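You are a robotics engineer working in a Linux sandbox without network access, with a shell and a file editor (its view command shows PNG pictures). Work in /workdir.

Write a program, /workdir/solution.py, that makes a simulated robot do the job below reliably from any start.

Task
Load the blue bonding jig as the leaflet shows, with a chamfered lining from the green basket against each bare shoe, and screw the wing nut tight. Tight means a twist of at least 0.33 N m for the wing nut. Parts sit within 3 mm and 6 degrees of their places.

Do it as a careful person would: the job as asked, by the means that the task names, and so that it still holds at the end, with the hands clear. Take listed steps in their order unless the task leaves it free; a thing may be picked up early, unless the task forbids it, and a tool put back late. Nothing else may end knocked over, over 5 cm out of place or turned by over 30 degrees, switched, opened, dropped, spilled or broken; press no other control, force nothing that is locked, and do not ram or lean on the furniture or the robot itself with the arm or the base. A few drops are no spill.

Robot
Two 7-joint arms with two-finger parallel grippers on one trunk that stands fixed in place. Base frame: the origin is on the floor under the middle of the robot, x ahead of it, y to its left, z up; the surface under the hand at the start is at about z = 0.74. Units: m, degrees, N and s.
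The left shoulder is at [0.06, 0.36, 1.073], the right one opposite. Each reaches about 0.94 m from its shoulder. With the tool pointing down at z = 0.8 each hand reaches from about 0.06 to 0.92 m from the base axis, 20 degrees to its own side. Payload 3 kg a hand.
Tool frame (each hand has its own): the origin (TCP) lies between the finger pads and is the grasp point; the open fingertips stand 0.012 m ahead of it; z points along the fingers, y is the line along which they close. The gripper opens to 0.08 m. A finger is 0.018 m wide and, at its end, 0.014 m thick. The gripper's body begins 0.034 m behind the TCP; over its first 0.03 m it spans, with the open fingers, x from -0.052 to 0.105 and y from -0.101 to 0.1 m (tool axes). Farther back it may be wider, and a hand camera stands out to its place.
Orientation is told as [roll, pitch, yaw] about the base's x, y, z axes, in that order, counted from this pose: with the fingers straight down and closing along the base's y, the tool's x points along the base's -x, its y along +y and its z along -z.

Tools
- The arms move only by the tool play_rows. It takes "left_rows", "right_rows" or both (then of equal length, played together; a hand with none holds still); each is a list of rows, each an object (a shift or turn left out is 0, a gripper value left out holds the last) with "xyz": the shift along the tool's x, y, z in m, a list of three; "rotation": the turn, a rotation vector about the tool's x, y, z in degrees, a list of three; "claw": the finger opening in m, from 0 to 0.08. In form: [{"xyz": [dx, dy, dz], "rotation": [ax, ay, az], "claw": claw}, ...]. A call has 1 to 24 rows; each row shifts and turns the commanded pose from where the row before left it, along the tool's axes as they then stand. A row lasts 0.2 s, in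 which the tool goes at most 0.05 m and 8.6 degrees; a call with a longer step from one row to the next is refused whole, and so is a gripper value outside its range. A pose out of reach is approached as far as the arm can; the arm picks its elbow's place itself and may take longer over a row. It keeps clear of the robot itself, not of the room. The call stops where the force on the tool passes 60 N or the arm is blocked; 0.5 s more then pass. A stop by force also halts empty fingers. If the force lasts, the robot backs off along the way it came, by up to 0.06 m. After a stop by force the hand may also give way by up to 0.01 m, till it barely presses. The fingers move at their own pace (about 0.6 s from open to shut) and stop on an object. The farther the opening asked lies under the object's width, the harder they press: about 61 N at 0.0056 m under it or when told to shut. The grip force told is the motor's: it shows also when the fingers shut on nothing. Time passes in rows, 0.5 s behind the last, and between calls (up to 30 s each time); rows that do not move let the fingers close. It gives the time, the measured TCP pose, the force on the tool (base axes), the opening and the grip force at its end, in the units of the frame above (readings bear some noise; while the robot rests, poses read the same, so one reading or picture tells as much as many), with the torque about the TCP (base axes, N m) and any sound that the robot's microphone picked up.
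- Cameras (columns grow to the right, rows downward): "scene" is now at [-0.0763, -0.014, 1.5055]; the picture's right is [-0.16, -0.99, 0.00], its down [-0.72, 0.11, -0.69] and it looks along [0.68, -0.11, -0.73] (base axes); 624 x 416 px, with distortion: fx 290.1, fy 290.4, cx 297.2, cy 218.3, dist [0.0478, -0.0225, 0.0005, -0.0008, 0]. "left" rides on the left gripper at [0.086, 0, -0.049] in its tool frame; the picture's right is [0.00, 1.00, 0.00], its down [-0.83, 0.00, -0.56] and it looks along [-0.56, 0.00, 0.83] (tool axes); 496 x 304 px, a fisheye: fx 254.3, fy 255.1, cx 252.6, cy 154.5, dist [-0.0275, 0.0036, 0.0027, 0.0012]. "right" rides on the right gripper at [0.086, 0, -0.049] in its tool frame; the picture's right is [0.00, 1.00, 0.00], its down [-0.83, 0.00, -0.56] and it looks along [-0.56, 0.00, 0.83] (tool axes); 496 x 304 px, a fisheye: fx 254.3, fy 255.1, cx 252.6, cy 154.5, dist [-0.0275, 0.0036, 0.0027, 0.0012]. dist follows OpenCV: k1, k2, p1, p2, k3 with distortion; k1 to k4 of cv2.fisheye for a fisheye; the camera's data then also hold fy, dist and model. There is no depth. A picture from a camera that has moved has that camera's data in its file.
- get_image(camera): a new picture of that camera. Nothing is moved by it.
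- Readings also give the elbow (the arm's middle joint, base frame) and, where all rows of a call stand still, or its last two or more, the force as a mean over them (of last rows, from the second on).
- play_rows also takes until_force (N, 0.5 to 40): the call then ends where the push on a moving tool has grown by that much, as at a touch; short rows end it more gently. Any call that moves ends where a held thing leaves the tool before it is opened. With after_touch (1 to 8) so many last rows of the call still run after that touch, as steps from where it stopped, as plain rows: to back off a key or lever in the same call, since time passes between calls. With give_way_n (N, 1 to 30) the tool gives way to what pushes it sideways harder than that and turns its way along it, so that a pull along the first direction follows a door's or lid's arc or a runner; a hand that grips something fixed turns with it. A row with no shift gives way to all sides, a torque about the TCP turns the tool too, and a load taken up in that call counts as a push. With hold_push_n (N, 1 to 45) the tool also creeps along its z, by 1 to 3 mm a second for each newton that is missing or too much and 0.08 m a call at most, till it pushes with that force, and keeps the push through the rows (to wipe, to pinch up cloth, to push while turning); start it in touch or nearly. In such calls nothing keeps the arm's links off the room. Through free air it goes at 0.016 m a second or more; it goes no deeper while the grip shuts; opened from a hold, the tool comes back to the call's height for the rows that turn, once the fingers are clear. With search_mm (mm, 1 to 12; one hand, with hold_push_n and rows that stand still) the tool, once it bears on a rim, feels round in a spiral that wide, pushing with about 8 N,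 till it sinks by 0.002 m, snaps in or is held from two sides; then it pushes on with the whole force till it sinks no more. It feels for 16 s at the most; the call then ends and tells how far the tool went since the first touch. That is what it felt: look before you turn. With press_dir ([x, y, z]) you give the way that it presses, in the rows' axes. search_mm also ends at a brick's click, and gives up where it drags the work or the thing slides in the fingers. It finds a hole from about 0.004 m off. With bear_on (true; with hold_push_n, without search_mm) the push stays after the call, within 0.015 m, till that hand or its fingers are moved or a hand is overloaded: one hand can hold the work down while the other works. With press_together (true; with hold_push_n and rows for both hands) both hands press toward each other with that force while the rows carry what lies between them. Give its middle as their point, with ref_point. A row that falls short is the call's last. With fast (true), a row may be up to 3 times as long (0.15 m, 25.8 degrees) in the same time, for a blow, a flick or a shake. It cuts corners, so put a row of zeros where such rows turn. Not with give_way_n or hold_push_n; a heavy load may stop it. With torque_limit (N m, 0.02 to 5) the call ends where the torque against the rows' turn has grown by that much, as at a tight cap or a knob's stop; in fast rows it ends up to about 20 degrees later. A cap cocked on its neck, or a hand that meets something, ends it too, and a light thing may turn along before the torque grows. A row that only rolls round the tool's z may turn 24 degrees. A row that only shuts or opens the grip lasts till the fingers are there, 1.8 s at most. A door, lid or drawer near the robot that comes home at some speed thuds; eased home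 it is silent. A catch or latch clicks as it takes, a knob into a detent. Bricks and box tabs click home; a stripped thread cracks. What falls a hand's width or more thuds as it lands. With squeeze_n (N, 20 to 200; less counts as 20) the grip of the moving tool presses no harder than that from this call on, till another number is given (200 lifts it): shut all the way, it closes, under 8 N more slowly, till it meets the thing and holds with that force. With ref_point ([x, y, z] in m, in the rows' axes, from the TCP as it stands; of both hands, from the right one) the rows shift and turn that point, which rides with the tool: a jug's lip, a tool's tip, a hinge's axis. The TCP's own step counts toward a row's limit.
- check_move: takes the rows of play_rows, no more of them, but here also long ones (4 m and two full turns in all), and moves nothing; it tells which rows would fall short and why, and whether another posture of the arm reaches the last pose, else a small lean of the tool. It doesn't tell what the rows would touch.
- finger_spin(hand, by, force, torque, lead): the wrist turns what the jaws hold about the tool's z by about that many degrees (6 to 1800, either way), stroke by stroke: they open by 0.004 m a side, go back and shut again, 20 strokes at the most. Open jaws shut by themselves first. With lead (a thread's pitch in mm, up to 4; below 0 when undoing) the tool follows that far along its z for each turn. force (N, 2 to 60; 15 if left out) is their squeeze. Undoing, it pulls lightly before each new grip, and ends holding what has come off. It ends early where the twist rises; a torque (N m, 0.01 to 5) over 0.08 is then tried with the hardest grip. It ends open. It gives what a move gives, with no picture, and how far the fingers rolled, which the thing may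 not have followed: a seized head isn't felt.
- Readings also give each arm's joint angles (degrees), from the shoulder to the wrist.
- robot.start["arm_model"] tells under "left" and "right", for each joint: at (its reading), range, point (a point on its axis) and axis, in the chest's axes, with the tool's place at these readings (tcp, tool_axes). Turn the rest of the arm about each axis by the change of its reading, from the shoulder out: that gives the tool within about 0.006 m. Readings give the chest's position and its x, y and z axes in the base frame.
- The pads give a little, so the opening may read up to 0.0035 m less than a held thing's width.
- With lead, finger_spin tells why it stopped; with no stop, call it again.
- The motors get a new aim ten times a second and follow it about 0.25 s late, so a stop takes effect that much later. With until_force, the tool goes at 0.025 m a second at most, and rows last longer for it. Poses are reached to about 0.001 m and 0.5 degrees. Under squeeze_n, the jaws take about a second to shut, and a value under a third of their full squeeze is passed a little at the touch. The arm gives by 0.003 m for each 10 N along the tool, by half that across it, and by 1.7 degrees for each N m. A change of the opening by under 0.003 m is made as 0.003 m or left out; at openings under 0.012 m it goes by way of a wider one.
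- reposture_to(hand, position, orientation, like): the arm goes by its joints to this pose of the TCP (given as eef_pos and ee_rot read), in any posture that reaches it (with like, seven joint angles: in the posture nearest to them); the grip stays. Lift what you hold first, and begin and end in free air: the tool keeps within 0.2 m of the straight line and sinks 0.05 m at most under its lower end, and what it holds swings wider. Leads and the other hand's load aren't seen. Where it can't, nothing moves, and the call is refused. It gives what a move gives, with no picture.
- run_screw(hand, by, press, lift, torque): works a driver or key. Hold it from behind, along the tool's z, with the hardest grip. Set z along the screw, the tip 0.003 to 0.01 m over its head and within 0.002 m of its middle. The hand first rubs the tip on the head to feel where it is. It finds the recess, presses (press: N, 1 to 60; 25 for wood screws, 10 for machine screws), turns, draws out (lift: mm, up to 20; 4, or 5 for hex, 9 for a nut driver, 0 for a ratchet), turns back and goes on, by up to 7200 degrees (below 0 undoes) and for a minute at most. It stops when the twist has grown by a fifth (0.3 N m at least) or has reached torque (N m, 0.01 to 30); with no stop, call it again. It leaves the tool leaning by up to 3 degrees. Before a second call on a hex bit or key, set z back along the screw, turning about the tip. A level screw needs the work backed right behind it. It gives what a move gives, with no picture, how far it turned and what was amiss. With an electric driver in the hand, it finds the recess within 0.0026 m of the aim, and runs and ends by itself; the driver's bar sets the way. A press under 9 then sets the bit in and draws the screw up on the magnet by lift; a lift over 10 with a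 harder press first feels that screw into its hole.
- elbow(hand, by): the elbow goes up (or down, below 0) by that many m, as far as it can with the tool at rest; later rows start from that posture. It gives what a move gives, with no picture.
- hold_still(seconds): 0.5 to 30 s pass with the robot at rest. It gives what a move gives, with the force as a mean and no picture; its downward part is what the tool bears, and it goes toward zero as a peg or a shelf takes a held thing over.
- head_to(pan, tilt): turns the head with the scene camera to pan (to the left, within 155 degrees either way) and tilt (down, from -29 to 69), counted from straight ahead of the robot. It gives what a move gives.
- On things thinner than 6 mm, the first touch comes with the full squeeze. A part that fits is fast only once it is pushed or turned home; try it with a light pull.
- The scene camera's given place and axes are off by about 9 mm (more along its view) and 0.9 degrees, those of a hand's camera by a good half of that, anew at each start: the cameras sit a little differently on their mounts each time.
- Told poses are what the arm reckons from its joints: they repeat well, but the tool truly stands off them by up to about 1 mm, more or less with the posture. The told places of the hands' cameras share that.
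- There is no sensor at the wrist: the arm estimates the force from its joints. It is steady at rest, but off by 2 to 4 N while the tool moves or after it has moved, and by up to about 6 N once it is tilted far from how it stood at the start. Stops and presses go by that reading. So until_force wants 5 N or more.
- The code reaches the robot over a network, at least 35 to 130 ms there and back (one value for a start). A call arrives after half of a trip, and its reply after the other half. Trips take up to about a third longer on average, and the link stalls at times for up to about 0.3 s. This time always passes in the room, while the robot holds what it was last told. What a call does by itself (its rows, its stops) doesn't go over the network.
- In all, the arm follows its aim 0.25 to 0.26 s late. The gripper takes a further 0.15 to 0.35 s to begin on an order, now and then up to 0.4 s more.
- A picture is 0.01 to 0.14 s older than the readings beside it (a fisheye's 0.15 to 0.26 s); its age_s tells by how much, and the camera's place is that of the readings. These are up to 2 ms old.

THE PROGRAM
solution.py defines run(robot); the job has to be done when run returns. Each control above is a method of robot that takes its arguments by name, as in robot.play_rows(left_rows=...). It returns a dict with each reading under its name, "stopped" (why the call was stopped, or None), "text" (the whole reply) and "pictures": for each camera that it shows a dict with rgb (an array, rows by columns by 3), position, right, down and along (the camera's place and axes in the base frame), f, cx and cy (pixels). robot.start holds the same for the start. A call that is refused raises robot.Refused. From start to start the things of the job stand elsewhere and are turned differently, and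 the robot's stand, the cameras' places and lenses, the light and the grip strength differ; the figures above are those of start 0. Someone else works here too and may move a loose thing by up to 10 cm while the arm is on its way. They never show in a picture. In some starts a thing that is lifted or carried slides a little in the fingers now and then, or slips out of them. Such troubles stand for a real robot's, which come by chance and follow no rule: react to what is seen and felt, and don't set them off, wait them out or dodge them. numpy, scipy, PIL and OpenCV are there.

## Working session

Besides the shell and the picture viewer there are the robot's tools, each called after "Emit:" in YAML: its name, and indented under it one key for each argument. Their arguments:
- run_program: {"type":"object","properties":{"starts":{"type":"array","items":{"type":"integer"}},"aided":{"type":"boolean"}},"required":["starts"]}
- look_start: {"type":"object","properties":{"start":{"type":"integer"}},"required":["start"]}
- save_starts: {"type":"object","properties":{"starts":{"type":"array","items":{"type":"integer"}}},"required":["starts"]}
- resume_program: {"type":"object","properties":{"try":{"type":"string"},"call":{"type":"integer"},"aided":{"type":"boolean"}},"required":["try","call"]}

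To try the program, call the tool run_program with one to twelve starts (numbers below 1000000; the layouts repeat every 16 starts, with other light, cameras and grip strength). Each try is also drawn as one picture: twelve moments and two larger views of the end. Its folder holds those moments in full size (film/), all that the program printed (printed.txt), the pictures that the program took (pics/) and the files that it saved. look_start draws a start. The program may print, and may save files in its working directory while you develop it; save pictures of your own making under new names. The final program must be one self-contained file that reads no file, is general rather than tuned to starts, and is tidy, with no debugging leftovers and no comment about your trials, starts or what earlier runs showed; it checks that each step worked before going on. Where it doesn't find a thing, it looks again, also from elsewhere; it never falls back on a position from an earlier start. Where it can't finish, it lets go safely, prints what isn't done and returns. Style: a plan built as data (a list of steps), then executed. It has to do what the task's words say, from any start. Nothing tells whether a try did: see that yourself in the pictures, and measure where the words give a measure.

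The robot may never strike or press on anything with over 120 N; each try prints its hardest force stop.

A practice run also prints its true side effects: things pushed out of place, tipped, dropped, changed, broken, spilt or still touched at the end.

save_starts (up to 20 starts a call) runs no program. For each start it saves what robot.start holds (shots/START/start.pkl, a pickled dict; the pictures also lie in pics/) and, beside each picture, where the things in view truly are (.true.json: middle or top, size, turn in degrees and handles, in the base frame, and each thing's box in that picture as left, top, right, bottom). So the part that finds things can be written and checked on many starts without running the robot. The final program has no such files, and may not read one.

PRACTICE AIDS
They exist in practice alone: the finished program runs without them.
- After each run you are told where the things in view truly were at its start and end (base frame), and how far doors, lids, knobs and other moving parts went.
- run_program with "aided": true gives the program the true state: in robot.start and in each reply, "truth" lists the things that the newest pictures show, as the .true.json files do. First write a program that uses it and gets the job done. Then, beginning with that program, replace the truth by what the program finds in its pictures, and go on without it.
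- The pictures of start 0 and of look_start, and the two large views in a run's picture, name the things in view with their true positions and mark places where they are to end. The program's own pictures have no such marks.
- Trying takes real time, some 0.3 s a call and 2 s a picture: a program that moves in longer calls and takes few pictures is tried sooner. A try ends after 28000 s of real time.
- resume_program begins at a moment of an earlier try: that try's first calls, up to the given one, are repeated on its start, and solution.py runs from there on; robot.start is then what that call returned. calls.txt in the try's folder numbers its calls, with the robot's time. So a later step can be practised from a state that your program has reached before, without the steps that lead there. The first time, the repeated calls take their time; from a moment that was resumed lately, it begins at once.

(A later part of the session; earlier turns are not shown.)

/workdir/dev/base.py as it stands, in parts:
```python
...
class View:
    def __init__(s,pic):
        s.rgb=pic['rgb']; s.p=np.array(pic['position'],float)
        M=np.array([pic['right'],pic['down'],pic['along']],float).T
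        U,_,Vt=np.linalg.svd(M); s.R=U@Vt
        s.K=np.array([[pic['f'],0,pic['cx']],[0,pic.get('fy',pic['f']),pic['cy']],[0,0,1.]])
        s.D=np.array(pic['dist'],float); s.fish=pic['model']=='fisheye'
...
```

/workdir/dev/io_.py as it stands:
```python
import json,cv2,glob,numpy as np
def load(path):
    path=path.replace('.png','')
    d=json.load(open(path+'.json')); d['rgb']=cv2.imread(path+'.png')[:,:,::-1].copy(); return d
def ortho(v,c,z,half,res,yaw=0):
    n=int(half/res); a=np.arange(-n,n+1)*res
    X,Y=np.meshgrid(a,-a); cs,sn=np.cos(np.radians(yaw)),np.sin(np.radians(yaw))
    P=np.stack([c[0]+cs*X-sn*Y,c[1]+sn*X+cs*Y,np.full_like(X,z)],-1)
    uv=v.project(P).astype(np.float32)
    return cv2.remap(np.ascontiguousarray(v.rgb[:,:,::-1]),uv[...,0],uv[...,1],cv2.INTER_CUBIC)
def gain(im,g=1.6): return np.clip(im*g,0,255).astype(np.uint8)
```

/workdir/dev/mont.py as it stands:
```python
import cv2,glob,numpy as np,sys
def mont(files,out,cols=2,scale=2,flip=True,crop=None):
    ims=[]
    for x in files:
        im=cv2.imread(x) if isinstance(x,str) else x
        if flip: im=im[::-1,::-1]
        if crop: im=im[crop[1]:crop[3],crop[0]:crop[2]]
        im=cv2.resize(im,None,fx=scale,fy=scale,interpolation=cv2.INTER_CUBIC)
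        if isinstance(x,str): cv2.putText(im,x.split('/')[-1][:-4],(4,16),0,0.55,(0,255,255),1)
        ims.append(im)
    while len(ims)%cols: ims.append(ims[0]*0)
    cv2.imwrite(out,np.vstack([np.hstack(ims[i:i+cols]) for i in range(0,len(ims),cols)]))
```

View /workdir/v/a.png

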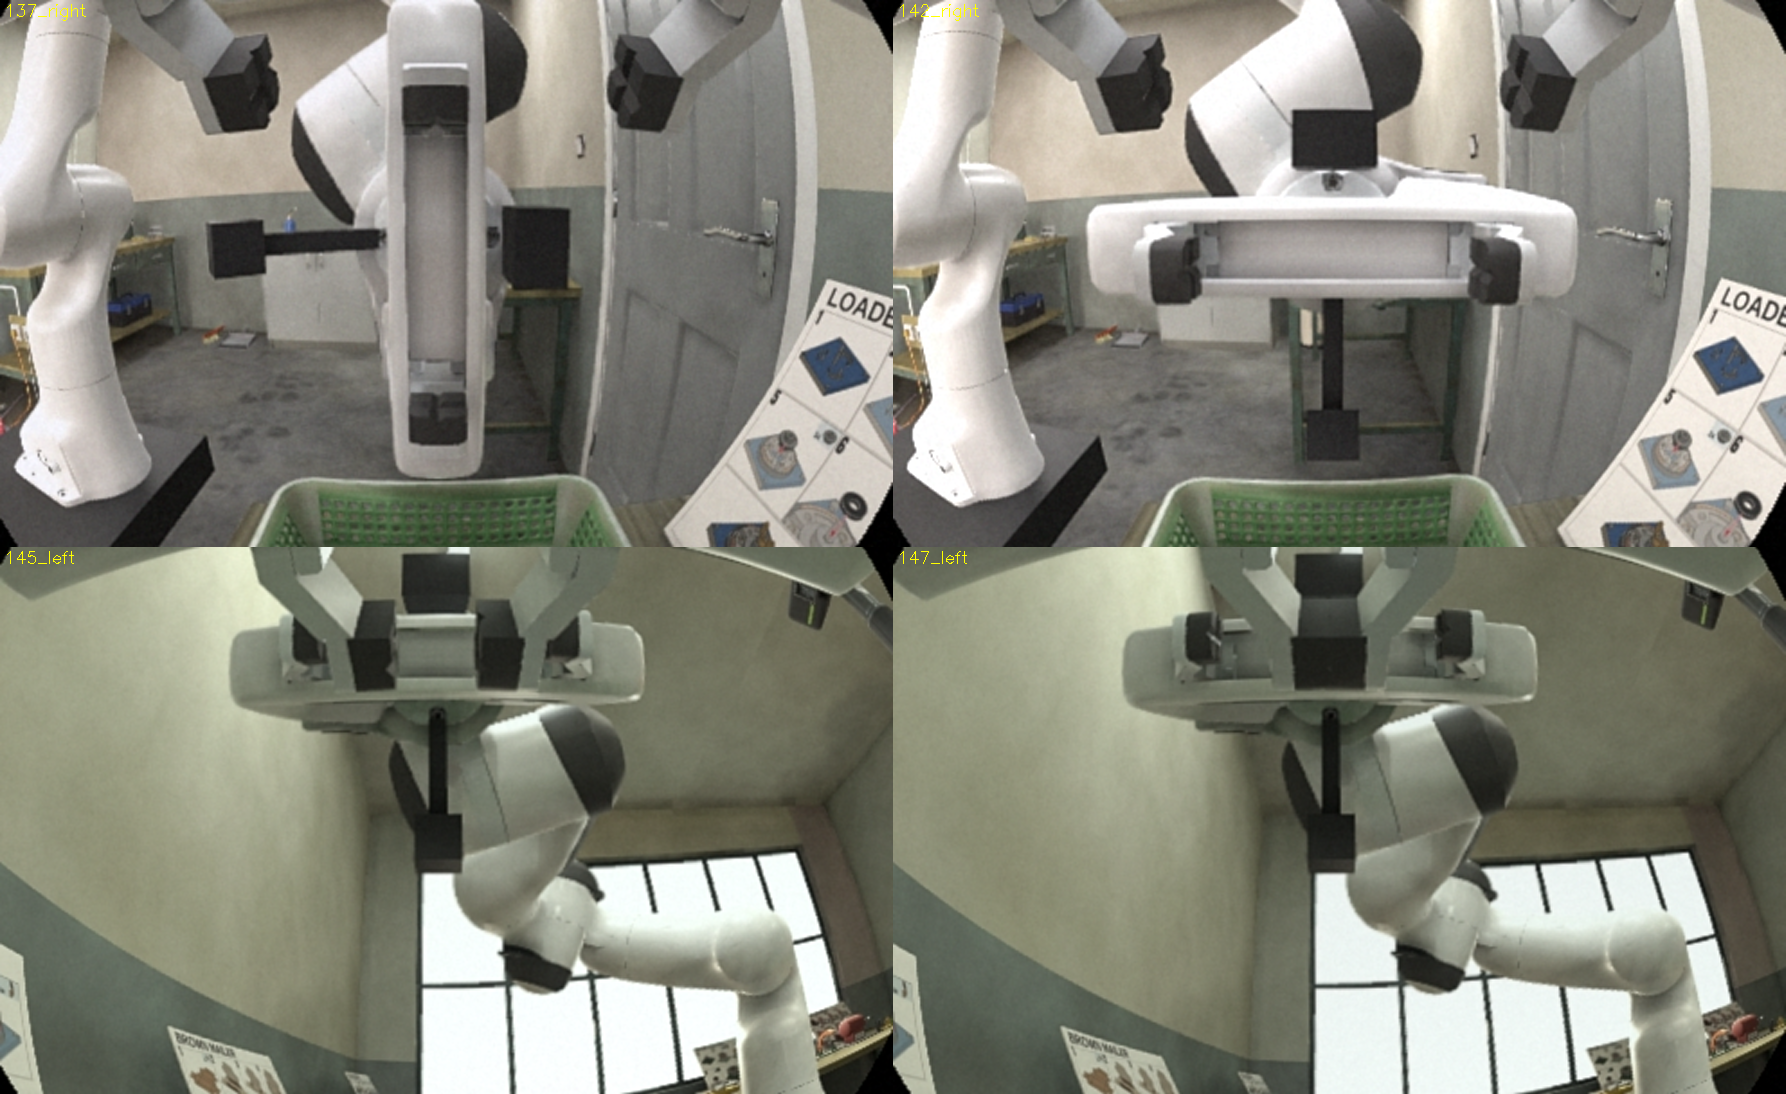

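View /workdir/v/b.png

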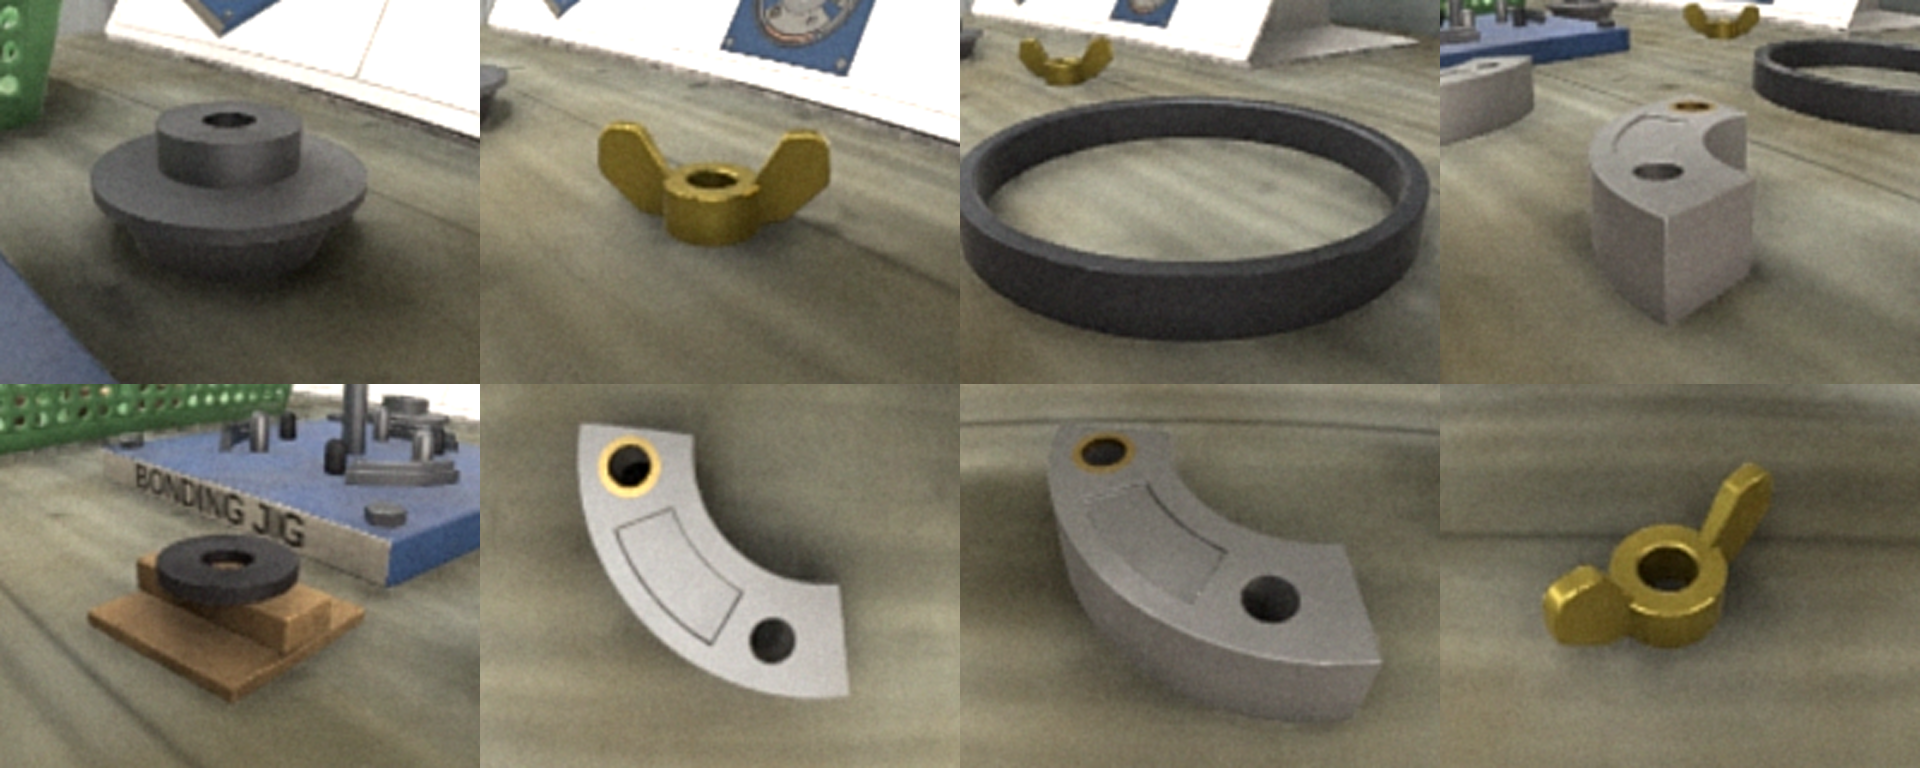

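```bash
cd /workdir; cat > dev/p1_geom.py <<'EOF'
import itertools

import cv2
import numpy as np
from scipy.ndimage import uniform_filter1d
from scipy.optimize import least_squares
from scipy.spatial import cKDTree
from scipy.spatial.transform import Rotation

MM = 0.001
UP = np.array([0.0, 0.0, 1.0])


# ---------------------------------------------------------------- poses (4 x 4 matrices)

def shift(x=0.0, y=0.0, z=0.0):
    pose = np.eye(4)
    pose[:3, 3] = x, y, z
    return pose


def turn(x=0.0, y=0.0, z=0.0):
    """A turn by a rotation vector in degrees."""
    pose = np.eye(4)
    pose[:3, :3] = Rotation.from_rotvec([x, y, z], degrees=True).as_matrix()
    return pose


def nudge(six):
    """A shift (mm) followed by a turn (degrees)."""
    return shift(*np.multiply(six[:3], MM)) @ turn(*six[3:])


def as_six(pose):
    return np.r_[pose[:3, 3] / MM, Rotation.from_matrix(pose[:3, :3]).as_rotvec(degrees=True)]


def inv(pose):
    out = np.eye(4)
    out[:3, :3] = pose[:3, :3].T
    out[:3, 3] = -pose[:3, :3].T @ pose[:3, 3]
    return out


def carry(pose, points):
    return np.asarray(points, float) @ pose[:3, :3].T + pose[:3, 3]


def heading(pose):
    return np.degrees(np.arctan2(pose[1, 0], pose[0, 0]))


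def lean(pose):
    """The angle between a pose's z and the vertical."""
    return np.degrees(np.arccos(np.clip(pose[2, 2], -1, 1)))


def wrap(angle, period=360.0):
    return (angle + period / 2) % period - period / 2


def polar(radius, angle):
    angle = np.radians(angle)
    return np.stack([radius * np.cos(angle), radius * np.sin(angle)], -1)


# ---------------------------------------------------------------- solids (dimensions in mm)

EDGE_STEP = 0.8


def along(start, end):
    """Evenly spaced points on a straight edge, and their tangents."""
    start, end = np.asarray(start, float), np.asarray(end, float)
    length = np.linalg.norm(end - start)
    count = max(2, int(length / EDGE_STEP))
    part = (np.arange(count)[:, None] + 0.5) / count
    return start + part * (end - start), np.tile((end - start) / length, (count, 1))


def arc(radius, first=0.0, last=360.0, centre=(0.0, 0.0)):
    count = max(8, int(np.radians(abs(last - first)) * radius / EDGE_STEP))
    return polar(radius, np.linspace(first, last, count + 1)) + centre


def line(start, end):
    count = max(2, int(np.linalg.norm(np.subtract(end, start)) / EDGE_STEP))
    return np.linspace(start, end, count + 1)


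def at_height(curve, height):
    """A flat curve as an edge at a height: its points and tangents."""
    tangents = np.gradient(curve, axis=0)
    tangents /= np.linalg.norm(tangents, axis=1)[:, None]
    return np.c_[curve, np.full(len(curve), height)], np.c_[tangents, np.zeros(len(curve))]


class Region:
    """A flat area with a quick inside test; it is a little lean, so that no edge hides itself."""
    CELL = 0.1

    def __init__(self, outlines):
        self.origin = np.min(outlines[0], 0) - 1.0
        size = ((np.max(outlines[0], 0) + 1.0 - self.origin) / self.CELL).astype(int)
        cells = np.zeros(size[::-1], np.uint8)
        cv2.fillPoly(cells, [np.round((o - self.origin) / self.CELL).astype(np.int32) for o in outlines], 1)
        self.cells = cv2.erode(cells, cv2.getStructuringElement(cv2.MORPH_ELLIPSE, (7, 7))) > 0

    def holds(self, u, v):
        col = np.clip((u - self.origin[0]) / self.CELL + 0.5, 0, self.cells.shape[1] - 1).astype(int)
        row = np.clip((v - self.origin[1]) / self.CELL + 0.5, 0, self.cells.shape[0] - 1).astype(int)
        return self.cells[row, col]


class Prism:
    """A closed chain of curves drawn out along z, with round holes (centre, radius)."""

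    def __init__(self, chain, low, high, holes=(), place=np.eye(4)):
        self.chain, self.low, self.high, self.place = chain, low, high, place
        self.holes = [arc(radius, centre=centre) for centre, radius in holes]
        self.region = Region([np.vstack(chain)] + self.holes)

    def holds(self, points):
        x, y, z = np.moveaxis(points, -1, 0)
        return self.region.holds(x, y) & (z > self.low + 0.25) & (z < self.high - 0.25)

    def edges(self, eye):
        found = [at_height(c, z) for z in (self.high, self.low) for c in self.chain + self.holes]
        for curve in self.chain:
            step, ray = np.diff(curve, axis=0), curve[:-1] - eye[:2]
            facing = np.sign(step[:, 0] * ray[:, 1] - step[:, 1] * ray[:, 0])
            for corner in [curve[0], *curve[1:-1][facing[1:] * facing[:-1] < 0]]:
                found.append(along([*corner, self.low], [*corner, self.high]))
        return found


class Lathe:
    """A closed profile of (radius, height) turned about z."""

    def __init__(self, profile, place=np.eye(4)):
        self.profile, self.place = np.array(profile, float), place
        self.region = Region([np.where(self.profile[:, :1] > 0, self.profile, self.profile - [2, 0])])

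    def holds(self, points):
        return self.region.holds(np.hypot(points[..., 0], points[..., 1]), points[..., 2])

    def edges(self, eye):
        found = [at_height(arc(r), z) for r, z in self.profile if r > 0]
        bearing, away = np.degrees(np.arctan2(eye[1], eye[0])), np.hypot(*eye[:2])
        for (r0, z0), (r1, z1) in zip(self.profile, self.profile[1:]):
            if min(r0, r1) > 0 and abs(z1 - z0) > 3:
                at_eye = r0 + (r1 - r0) * (eye[2] - z0) / (z1 - z0)
                if abs(at_eye) < away:
                    spread = np.degrees(np.arccos(at_eye / away))
                    for side in (bearing - spread, bearing + spread):
                        found.append(along([*polar(r0, side), z0], [*polar(r1, side), z1]))
        return found


class Shape:
    """Solids and painted lines that make up one thing; points go in and out in metres."""

    def __init__(self, solids, marks=()):
        self.solids, self.marks = solids, list(marks)
        self.points = self.edges(np.array([0.3, 0.2, 0.5]))[0]
        self.box = self.points.min(0) - MM, self.points.max(0) + MM

    def holds(self, points):
        inside = np.all((points > self.box[0]) & (points < self.box[1]), -1)
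        near = points[inside] / MM
        inside[inside] = np.any([s.holds(carry(inv(s.place), near)) for s in self.solids], 0)
        return inside

    def edges(self, eye):
        """Points on the creases and outlines seen from eye, their tangents, and each one's curve."""
        found = list(self.marks)
        for solid in self.solids:
            found += [(carry(solid.place, p), t @ solid.place[:3, :3].T)
                      for p, t in solid.edges(carry(inv(solid.place), eye / MM))]
        curve = np.concatenate([np.full(len(p), i) for i, (p, _) in enumerate(found)])
        return np.vstack([p for p, _ in found]) * MM, np.vstack([t for _, t in found]), curve


def polygon(corners):
    return [line(a, b) for a, b in zip(corners, [*corners[1:], corners[0]])]


def block(x, y, z, place=np.eye(4)):
    return Prism(polygon([(x[0], y[0]), (x[1], y[0]), (x[1], y[1]), (x[0], y[1])]), *z, place=place)


def sector(inner, outer, half):
    return [arc(outer, -half, half), line(polar(outer, half), polar(inner, half)),
            arc(inner, half, -half), line(polar(inner, -half), polar(outer, -half))]


def peg(radius, height, chamfer, at=(0.0, 0.0)):
    return Lathe([(0, 0), (radius, 0), (radius, height - chamfer), (radius - chamfer, height), (0, height)],
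                 shift(*at))
EOF
cat > dev/p3_vision.py <<'EOF'


# ---------------------------------------------------------------- pictures

class View:
    """A picture with its camera; mount corrects the camera's told pose."""

    def __init__(self, picture, mount=np.eye(4)):
        self.rgb = np.asarray(picture["rgb"], np.float32)
        axes = np.array([picture[k] for k in ("right", "down", "along")], float).T
        self.told = shift(*picture["position"])
        self.told[:3, :3] = Rotation.from_matrix(axes).as_matrix()
        self.pose = self.told @ mount
        self.focal = np.array([picture["f"], picture.get("fy", picture["f"])], float)
        self.centre = np.array([picture["cx"], picture["cy"]], float)
        self.dist = np.array(picture.get("dist", np.zeros(5)), float)
        self.fisheye = picture.get("model") == "fisheye"
        self.usable = np.ones(self.rgb.shape[:2], np.uint8)
        self.usable[:3] = self.usable[-3:] = self.usable[:, :3] = self.usable[:, -3:] = 0

    def pixels(self, points):
        """Where points given in the camera's frame show in the picture."""
        x, y, z = np.moveaxis(points, -1, 0)
        if self.fisheye:
            off = np.hypot(x, y) + 1e-12
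            angle = np.arctan2(off, z)
            scale = angle * np.polyval([*self.dist[3::-1], 1], angle ** 2) / off
            flat = np.stack([x * scale, y * scale], -1)
        else:
            k1, k2, p1, p2, k3 = self.dist
            x, y = x / np.maximum(z, 1e-6), y / np.maximum(z, 1e-6)
            r2 = np.minimum(x * x + y * y, 2.0)
            scale = np.polyval([k3, k2, k1, 1], r2)
            flat = np.stack([x * scale + 2 * p1 * x * y + p2 * (r2 + 2 * x * x),
                             y * scale + 2 * p2 * x * y + p1 * (r2 + 2 * y * y)], -1)
        return np.clip(flat * self.focal + self.centre, -9999, 9999)

    def project(self, points):
        return self.pixels(carry(inv(self.pose), points))

    def sample(self, pixels, image=None, method=cv2.INTER_CUBIC):
        image = self.rgb if image is None else image
        grid = pixels.astype(np.float32).reshape(len(pixels), -1, 2)
        return cv2.remap(image, grid, None, method).reshape(pixels.shape[:-1] + image.shape[2:])

    def shows(self, pixels):
        return self.sample(pixels, self.usable, cv2.INTER_NEAREST) > 0


SIGHT_STEPS = np.r_[np.arange(0.6, 8, 0.6), np.arange(8, 110, 1.5)] * MM


def in_sight(points, eye, bodies):
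    """Which points no body (shape, pose) hides from the eye."""
    rays = eye - points
    rays /= np.linalg.norm(rays, axis=1)[:, None]
    clear = np.ones(len(points), bool)
    for shape, pose in bodies:
        back = inv(pose)
        path = carry(back, points[clear])[:, None] + (rays[clear] @ back[:3, :3].T)[:, None] * SIGHT_STEPS[:, None]
        clear[clear] = ~shape.holds(path).any(1)
    return clear


class Match:
    """The edges that a shape should show in a view, each paired with the edge found nearest to it."""
    PITCH = 0.5

    def __init__(self, view, camera, shape, pose, others, reach):
        self.view = view
        to_camera = inv(camera) @ pose
        points, tangents, curve = shape.edges(inv(to_camera)[:3, 3])
        pixels = view.pixels(carry(to_camera, points))
        keep = view.shows(pixels)
        keep[keep] = in_sight(carry(pose, points[keep]), camera[:3, 3], [(shape, pose), *others])
        self.points, self.tangents, self.curve, pixels = points[keep], tangents[keep], curve[keep], pixels[keep]
        self.count = len(pixels)
        if self.count < 5:
            self.normals, self.targets = np.zeros((self.count, 2)), pixels
            self.weights = self.strength = self.offsets = np.zeros(self.count)
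            return
        run = view.pixels(carry(to_camera, self.points + self.tangents * EDGE_STEP * MM)) - pixels
        length = np.linalg.norm(run, axis=1) + 1e-9
        self.normals = np.c_[-run[:, 1], run[:, 0]] / length[:, None]
        self.offsets, self.strength = self.search(pixels, reach)
        self.targets = pixels + self.normals * self.offsets[:, None]
        self.weights = np.clip((self.strength - 1.5) / 6, 0, 1) * np.sqrt(np.minimum(length, 2.0) / 2)
        self.weights *= np.where(self.crowded(pixels), 0.25, 1.0)

    def search(self, pixels, reach):
        """Across each edge point: the offset and strength of the best change of colour."""
        steps = np.arange(-reach - 1.5, reach + 1.6, self.PITCH)
        probes = pixels[:, None] + self.normals[:, None] * steps[:, None]
        profiles = self.view.sample(probes)
        breaks = np.flatnonzero((np.diff(self.curve) != 0) | (np.linalg.norm(np.diff(pixels, axis=0), axis=1) > 6))
        profiles = np.vstack([uniform_filter1d(p, 5, 0, mode="nearest") for p in np.split(profiles, breaks + 1)])
        change = np.linalg.norm(profiles[:, 4:] + profiles[:, 3:-1] - profiles[:, 1:-3] - profiles[:, :-4], axis=2) / 3
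        steps = steps[3:-3]
        left, mid, right = change[:, :-2], change[:, 1:-1], change[:, 2:]
        peaks = np.where((mid >= left) & (mid >= right) & self.view.shows(probes[:, 3:-3]), mid, 0)
        best = np.arange(len(pixels)), np.argmax(np.minimum(peaks, 25) * np.exp(-(steps / reach) ** 2), 1)
        fine = 0.5 * (left[best] - right[best]) / np.minimum(left[best] - 2 * mid[best] + right[best], -1e-6)
        return steps[best[1]] + np.clip(fine, -1, 1) * self.PITCH, peaks[best]

    def crowded(self, pixels):
        """Edge points that have another edge running close beside them."""
        a, b = cKDTree(pixels).query_pairs(2.5, output_type="ndarray").T
        beside = (self.curve[a] != self.curve[b]) & (np.abs(np.sum(self.normals[a] * self.normals[b], 1)) > 0.7)
        flags = np.zeros(len(pixels), bool)
        flags[a[beside]] = flags[b[beside]] = True
        return flags

    def errors(self, camera, pose):
        pixels = self.view.pixels(carry(inv(camera) @ pose, self.points))
        return np.sum((pixels - self.targets) * self.normals, 1)

    def support(self):
        """The share of the expected edge points that the picture bears out."""
        return float(np.mean((np.abs(self.offsets) < 1.0) & (self.strength > 3.5))) if self.count >= 5 else 0.0


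def fit_edges(sightings, spread, reaches):
    """Find the unknowns x (0 expected, spread each) that lay the models' edges on the pictures'.

    sightings(x) lists (view, camera pose, shape, pose, other bodies). Returns x and the last matches.
    """
    spread = np.array(spread, float)
    x = np.zeros(len(spread))
    for reach in reaches:
        matches = [Match(*sighting, reach) for sighting in sightings(x)]
        for _ in range(3):
            errors = lambda y: np.concatenate([m.errors(s[1], s[3]) for m, s in zip(matches, sightings(y))])
            now = errors(x)
            slopes = np.stack([errors(x + 0.01 * step) - now for step in np.eye(len(x))], 1) / 0.01
            weights = np.concatenate([m.weights for m in matches]) ** 2 / (1 + (now / (0.3 * reach)) ** 2) ** 2
            normal = slopes.T @ (slopes * weights[:, None]) + np.diag(spread ** -2)
            x = x - np.linalg.solve(normal, slopes.T @ (weights * now) + x / spread ** 2)
    return x, [Match(*sighting, 2.0) for sighting in sightings(x)]
EOF
cat > dev/p2_models.py <<'EOF'


# ---------------------------------------------------------------- the things of the job

PLATE, PLATE_THICK, STUD_HEIGHT = 74.0, 12.0, 52.0
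STATIONS = (60.0, 180.0, 300.0)
PIVOT, STOP = polar(38.0, -39.5), polar(38.0, 30.0)
BUSH, HOLE = polar(38.0, -39.5), polar(38.0, 30.0)

JIG = Shape(
    [block((-PLATE, PLATE), (-PLATE, PLATE), (-PLATE_THICK, 0)), peg(5.0, STUD_HEIGHT, 1.0)]
    + [peg(3.8, 15.0, 1.0, carry(turn(z=a), [*PIVOT, 0])) for a in STATIONS]
    + [peg(3.5, 10.0, 1.0, carry(turn(z=a), [*STOP, 0])) for a in STATIONS]
    + [Prism(sector(50.0, 55.0, 22.0), 0, 5.0, place=turn(z=a - 60)) for a in STATIONS])
SHOE = Shape([Prism(sector(26.0, 49.0, 51.0), 0, 20.0, [(BUSH, 4.3), (HOLE, 4.7)])],
             [at_height(arc(6.2, centre=BUSH), 20.0)])
RING = Shape([Lathe([(55.5, 0), (61, 0), (61, 14), (55.5, 14)])])
LINING = Shape([Prism(sector(50.0, 54.0, 33.0), 0, 20.0)])
CONE = Shape([Lathe([(5.5, 0), (19, 0), (25, 14), (29, 14), (29, 16), (15, 16), (15, 26), (5.5, 26)])])
WASHER = Shape([Lathe([(5.5, 0), (15, 0), (15, 4), (5.5, 4)])])
WING = polygon([(9, 2), (17, 5), (25, 14), (25, 20), (22, 23), (17, 23), (9, 10)])
NUT = Shape([Lathe([(5, 0), (10.5, 0), (10.5, 10), (5, 10)])]
            + [Prism(WING, -2.2, 2.2, place=turn(z=a) @ turn(x=90)) for a in (0, 180)])
EOF
cat > dev/dv.py <<'EOF'
import sys,json,glob,time,pickle,os
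for f in sorted(glob.glob('/workdir/dev/p[0-9]*_*.py')): exec(compile(open(f).read(),f,'exec'))
from io_ import load,gain
from mont import mont
def draw(view,matches,scale=4,pad=12,g=1.4,dots=True):
    px=np.vstack([m.targets for m in matches if m.count]) 
    lo=np.maximum(px.min(0)-pad,0).astype(int); hi=np.minimum(px.max(0)+pad,view.rgb.shape[1::-1]).astype(int)
    im=gain(view.rgb[lo[1]:hi[1],lo[0]:hi[0],::-1],g); im=cv2.resize(im,None,fx=scale,fy=scale,interpolation=cv2.INTER_CUBIC)
    for m in matches:
        for t,n,o,w in zip(m.targets,m.normals,m.offsets,m.weights):
            p=(t-n*o-lo+0.5)*scale-0.5
            cv2.circle(im,tuple(np.round(p*8).astype(int)),5,(0,255,0) if abs(o)<0.6 and w>0.05 else (0,0,255),-1,cv2.LINE_AA,3)
    return im[::-1,::-1].copy()
def sheet(ims,out,width=1900):
    rows=[[]];w=0
    for im in ims:
        if w+im.shape[1]>width and rows[-1]: rows.append([]); w=0
        rows[-1].append(im); w+=im.shape[1]
    W=max(sum(i.shape[1] for i in r) for r in rows); H=sum(max(i.shape[0] for i in r) for r in rows)
    c=np.zeros((H,W,3),np.uint8); y=0
    for r in rows:
        x=0
        for i in r: c[y:y+i.shape[0],x:x+i.shape[1]]=i; x+=i.shape[1]
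        y+=max(i.shape[0] for i in r)
    cv2.imwrite(out,c)
np.set_printoptions(precision=2,suppress=True,linewidth=170)
EOF
cat > dev/m3.py <<'EOF'
import sys; sys.path.insert(0,'dev')
from dv import *
f=sorted(glob.glob('runs/007_start14/pics/*t.png'))[2:]
def maskf(v):
    v.usable[225:,:]&=1; v.usable[228:,:180]=0; v.usable[228:,325:]=0; return v
for hand,fs in (('right',f[:9]),('left',f[24:33])):
    V=[maskf(View(load(x))) for x in fs]
    J0=shift(0.473,-0.005,0.754)@turn(z=-2)
    # per view pose
    poses=[]
    t=time.time()
    def S(x): return [(v,v.told@nudge(x[:6]),JIG,J0@nudge(x[6:]),[]) for v in V]
    x,M=fit_edges(S,[5,5,5,1,1,1,20,20,10,1,1,10],[16,12,8,5,3,2,1.5])
    print(hand,x,[round(m.support(),2) for m in M],time.time()-t)
    mount=nudge(x[:6]); J=J0@nudge(x[6:])
    MM_=[]
    for v in V:
        y,m=fit_edges(lambda y:[(v,v.told@mount,JIG,J@nudge(y),[])],[5,5,5,2,2,2],[3,2,1.5]); print('  ',y,round(m[0].support(),2)); MM_+=m
    if hand=='right': sheet([draw(m.view,[m],3) for m in (MM_[1],MM_[2],MM_[8])],'v/a.png',2400)
    pickle.dump((mount,J),open(f'v/cal14_{hand}.pkl','wb'))
EOF
python3 dev/m3.py
```

```text
right [-5.21  5.02 -8.51  1.27  1.71 -0.61 -1.07 -2.87  4.16 -3.04 -0.94  0.53] [0.33, 0.28, 0.28, 0.3, 0.32, 0.29, 0.26, 0.25, 0.33] 4.792590379714966
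   [ 0.63  0.21  0.11 -0.66 -0.51  0.12] 0.33
   [ 0.05 -0.14 -0.21  0.37  0.11  0.07] 0.29
   [ 0.07  0.38 -0.6   0.11 -0.74  0.12] 0.29
   [-0.13  0.01  0.57 -0.26  0.52 -0.23] 0.3
   [ 0.24 -0.85  0.14  0.39  0.3   0.37] 0.31
   [ 0.07  0.08  0.31 -0.34  0.16  0.19] 0.3
   [ 0.29 -0.62 -0.68 -0.95 -0.06  1.1 ] 0.3
   [-0.9   0.22 -0.46 -0.79 -0.7   0.96] 0.26
   [-0.06 -0.02  0.01 -0.04 -0.04 -0.18] 0.33
left [-4.16 -4.13  7.56 -1.07  1.61 -0.24  3.55  0.24 -1.63 -0.21 -2.24  2.49] [0.2, 0.27, 0.28, 0.22, 0.19, 0.18, 0.19, 0.15, 0.27] 4.670250177383423
   [-0.69  0.14  2.3  -0.58 -2.33  0.22] 0.24
   [ 0.44 -0.44  0.93  1.4   0.09 -0.39] 0.29
   [-0.77  0.27  1.83  0.78  0.25  0.08] 0.28
   [-0.23  0.96  0.57  0.08 -0.62  1.17] 0.25
   [ 0.34  0.39  0.89 -0.41  0.17  0.95] 0.23
   [ 0.28  0.09 -0.71 -0.71  0.   -0.33] 0.17
   [ 0.49  0.33 -0.52  0.5  -0.9  -1.16] 0.21
   [0.24 0.15 0.78 1.12 0.04 0.04] 0.18
   [-0.87  0.41  1.02  0.4   0.3   0.56] 0.29
```

View /workdir/v/a.png

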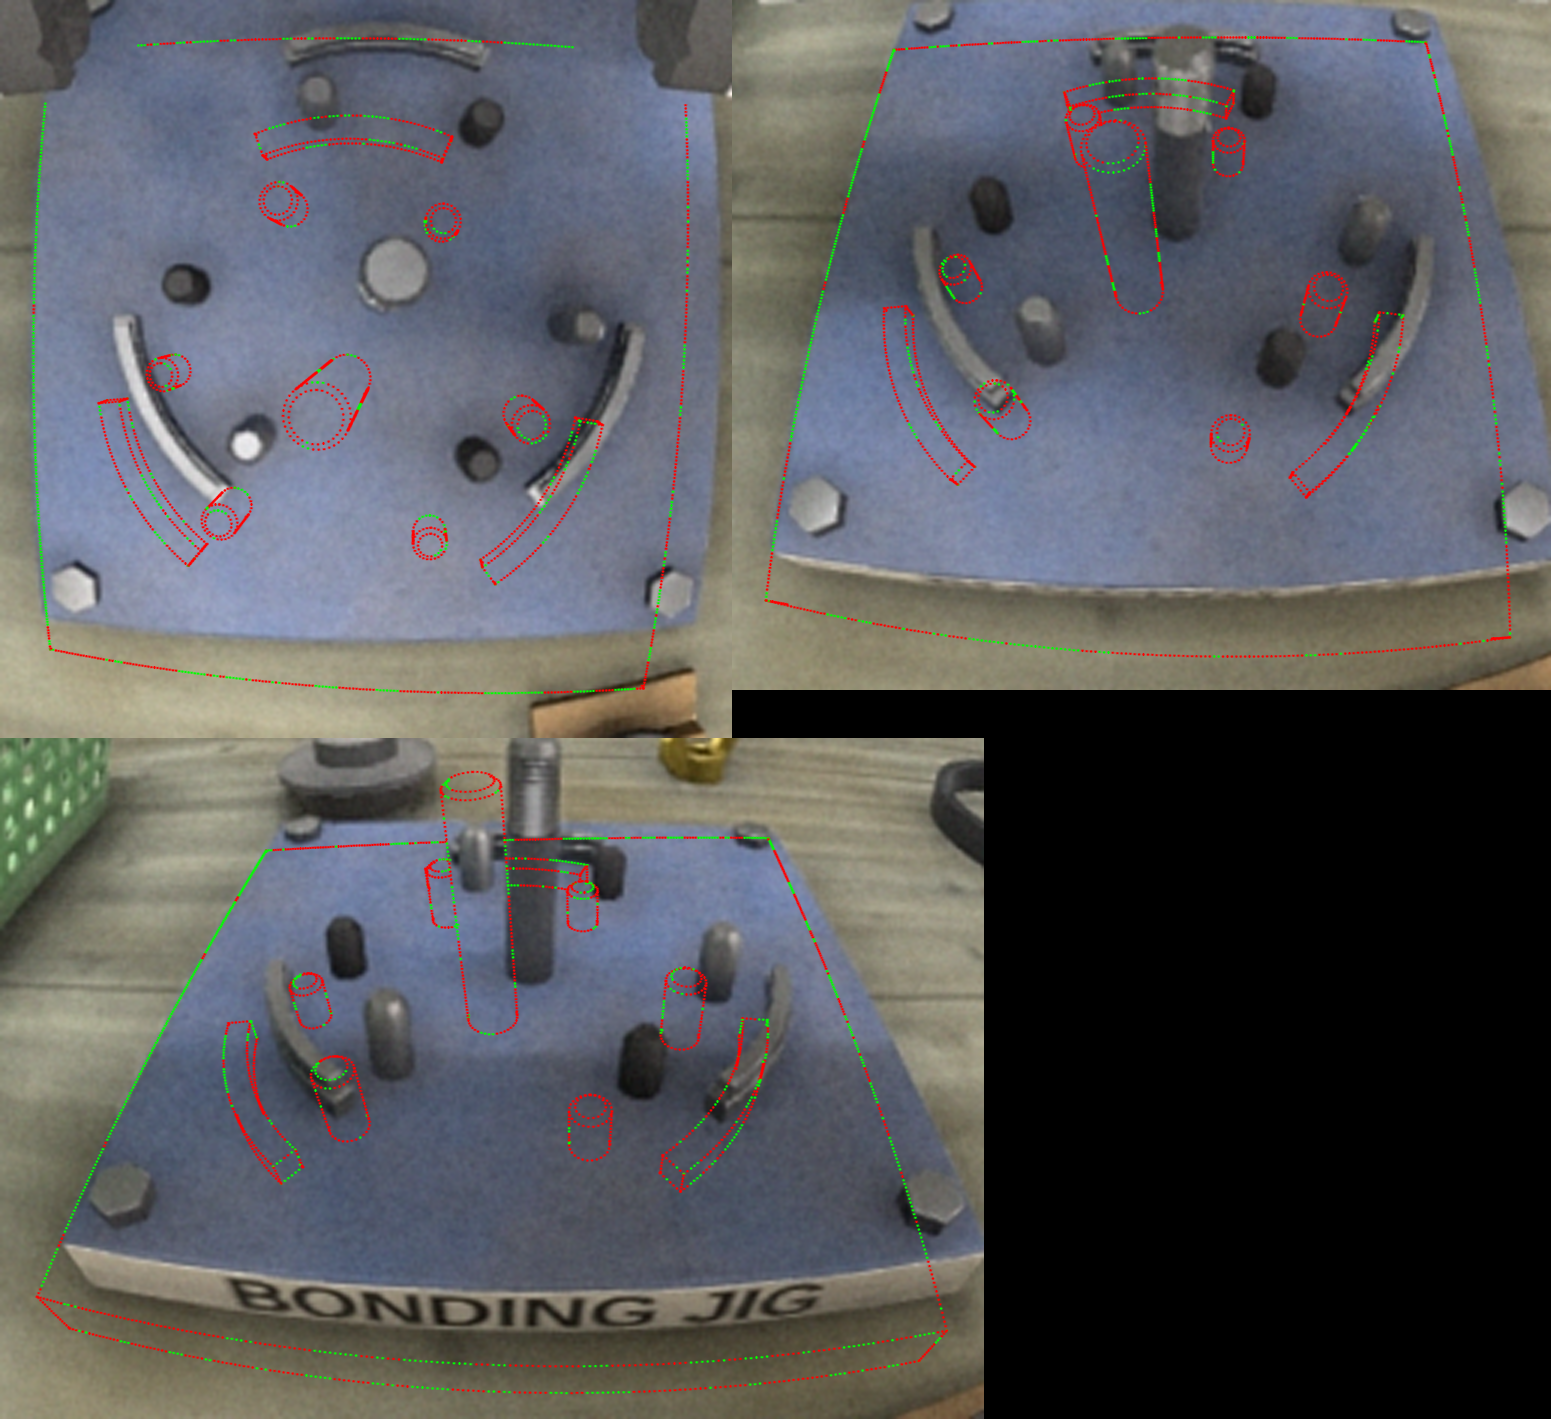

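```bash
cd /workdir; cat >> dev/p3_vision.py <<'EOF'


def edge_field(rgb, blur, faint=2.5):
    """Per pixel the edge's doubled direction as a vector: long at a clear edge, short at a faint one."""
    smooth = cv2.GaussianBlur(rgb, (0, 0), 0.8)
    gx, gy = (cv2.Sobel(smooth, cv2.CV_32F, *order, scale=0.125) for order in ((1, 0), (0, 1)))
    field = np.dstack([(gx * gx - gy * gy).sum(2), 2 * (gx * gy).sum(2)])
    return cv2.GaussianBlur(field / ((gx * gx + gy * gy).sum(2) + faint ** 2)[..., None], (0, 0), blur)


def doubled_normal(run):
    """The doubled direction, as in edge_field, of edges that run along these picture vectors."""
    angle = 2 * np.arctan2(run[..., 0], -run[..., 1])
    return np.stack([np.cos(angle), np.sin(angle)], -1)


def best_shift(view, shape, poses, shifts, others=(), blur=1.5):
    """Try each pose at each shift (base frame); return the best score and pose."""
    field = edge_field(view.rgb, blur) * view.usable[..., None]
    eye, best = view.pose[:3, 3], (-1.0, poses[0])
    for pose in poses:
        points, tangents, _ = shape.edges(carry(inv(pose), eye))
        points, tangents = carry(pose, points[::2]), tangents[::2] @ pose[:3, :3].T
        keep = in_sight(points, eye, [(shape, pose), *others]) & view.shows(view.project(points))
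        keep = np.flatnonzero(keep)[::1 + keep.sum() // 200]
        if len(keep) < 8:
            continue
        wanted = doubled_normal(view.project(points[keep] + tangents[keep] * MM) - view.project(points[keep]))
        found = view.sample(view.project(points[keep] + shifts[:, None]), field, cv2.INTER_LINEAR)
        scores = np.einsum("spk,pk->s", found, wanted) / len(keep)
        if scores.max() > best[0]:
            best = float(scores.max()), shift(*shifts[scores.argmax()]) @ pose
    return best


def grid(*spans, step=1.0):
    """All shifts (m) within these spans (mm) along x, y and z."""
    return np.array(list(itertools.product(*(np.arange(-s, s + step / 2, step) for s in spans)))) * MM
EOF
cat > dev/shapefit.py <<'EOF'
from dv import *
def maskf(v):
    v.usable[228:,:180]=0; v.usable[228:,325:]=0; return v
def calib(fs,J0):
    V=[maskf(View(load(x))) for x in fs]
    P=[]
    for v in V:
        sc,p=best_shift(v,JIG,[J0@shift(z=dz*MM)@turn(z=a) for dz in (-6,0,6) for a in (-3,0,3)],grid(20,20,0,step=2),blur=2)
        y,m=fit_edges(lambda y:[(v,v.told,JIG,p@nudge(y),[])],[10,10,10,2,2,3],[6,4,3,2]); P.append(inv(v.told)@p@nudge(y))
    r=least_squares(lambda x:np.concatenate([as_six(inv(J0@nudge(x[6:]))@v.told@nudge(x[:6])@p)*[1,1,1,2,2,2] for v,p in zip(V,P)]),np.zeros(12),loss='soft_l1',f_scale=0.5)
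    x0=r.x
    def S(x): return [(v,v.told@nudge(x0[:6])@nudge(x[:6]),JIG,J0@nudge(x0[6:])@nudge(x[6:]),[]) for v in V]
    x,M=fit_edges(S,[5,5,5,1,1,1,20,20,10,1,1,10],[3,2,1.5])
    mount=nudge(x0[:6])@nudge(x[:6]); J=J0@nudge(x0[6:])@nudge(x[6:])
    print('mount',as_six(mount),'jig',as_six(J))
    MM_=[]
    for v in V:
        y,m=fit_edges(lambda y:[(v,v.told@mount,JIG,J@nudge(y),[])],[5,5,5,2,2,2],[2,1.5]); print('  ',y,round(m[0].support(),2)); MM_+=m
        m[0].cam=v.told@mount; m[0].pose=J@nudge(y)
    return mount,J,MM_
EOF
cat > dev/m3.py <<'EOF'
import sys; sys.path.insert(0,'dev')
from shapefit import *
f=sorted(glob.glob('runs/007_start14/pics/*t.png'))[2:]
for hand,fs in (('right',f[:9]),('left',f[24:33])):
    mount,J,M=calib(fs,shift(0.481,-0.01,0.754)@turn(z=-2))
    if hand=='right': sheet([draw(m.view,[m],3) for m in (M[1],M[8])],'v/a.png',2400)
    pickle.dump((mount,J),open(f'v/cal14_{hand}.pkl','wb'))
EOF
time python3 dev/m3.py
```

```text
mount [ 0.66 -0.29  3.41 -0.23  0.09  0.32] jig [489.18 -13.85 755.16   0.18  -0.05  -1.36]
   [-0.14  0.08  0.05  0.05  0.    0.08] 0.76
   [ 0.18 -0.01 -0.15 -0.23  0.08 -0.13] 0.75
   [ 0.   -0.    0.18  0.17  0.04  0.15] 0.71
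   [-0.41 -0.04  0.58 -0.29  0.01 -0.07] 0.73
   [ 0.17  0.31 -0.17  0.09  0.11  0.01] 0.74
   [ 0.06 -0.18 -0.39  0.02  0.13  0.  ] 0.81
   [-0.19  0.2   0.37  0.24  0.19 -0.12] 0.76
   [ 0.06  0.16 -0.22 -0.31 -0.11 -0.1 ] 0.77
   [-0.15  0.14  0.11 -0.07  0.06 -0.02] 0.73
mount [ -0.35   1.35 -11.32  -0.1    0.06   0.25] jig [489.35 -14.1  754.82  -0.03  -0.01  -1.11]
   [-0.22 -0.14 -0.13  0.33  0.09  0.01] 0.75
   [ 0.02 -0.03 -0.11 -0.06 -0.   -0.05] 0.76
   [-0.26 -0.04  0.28  0.02  0.04 -0.06] 0.69
   [-0.6   0.79  0.87  0.25  0.14  0.  ] 0.74
   [-0.07  0.06  0.05 -0.03  0.14 -0.09] 0.78
   [ 0.12  0.04 -0.19 -0.33 -0.11 -0.02] 0.77
   [-0.17 -0.45  0.41 -0.01  0.11 -0.03] 0.78
   [ 0.17 -0.13  0.01  0.29  0.05  0.06] 0.8
   [-0.16  0.15  0.23  0.03  0.05 -0.02] 0.74
real	0m20.264s
user	0m38.604s
sys	0m0.974s
```

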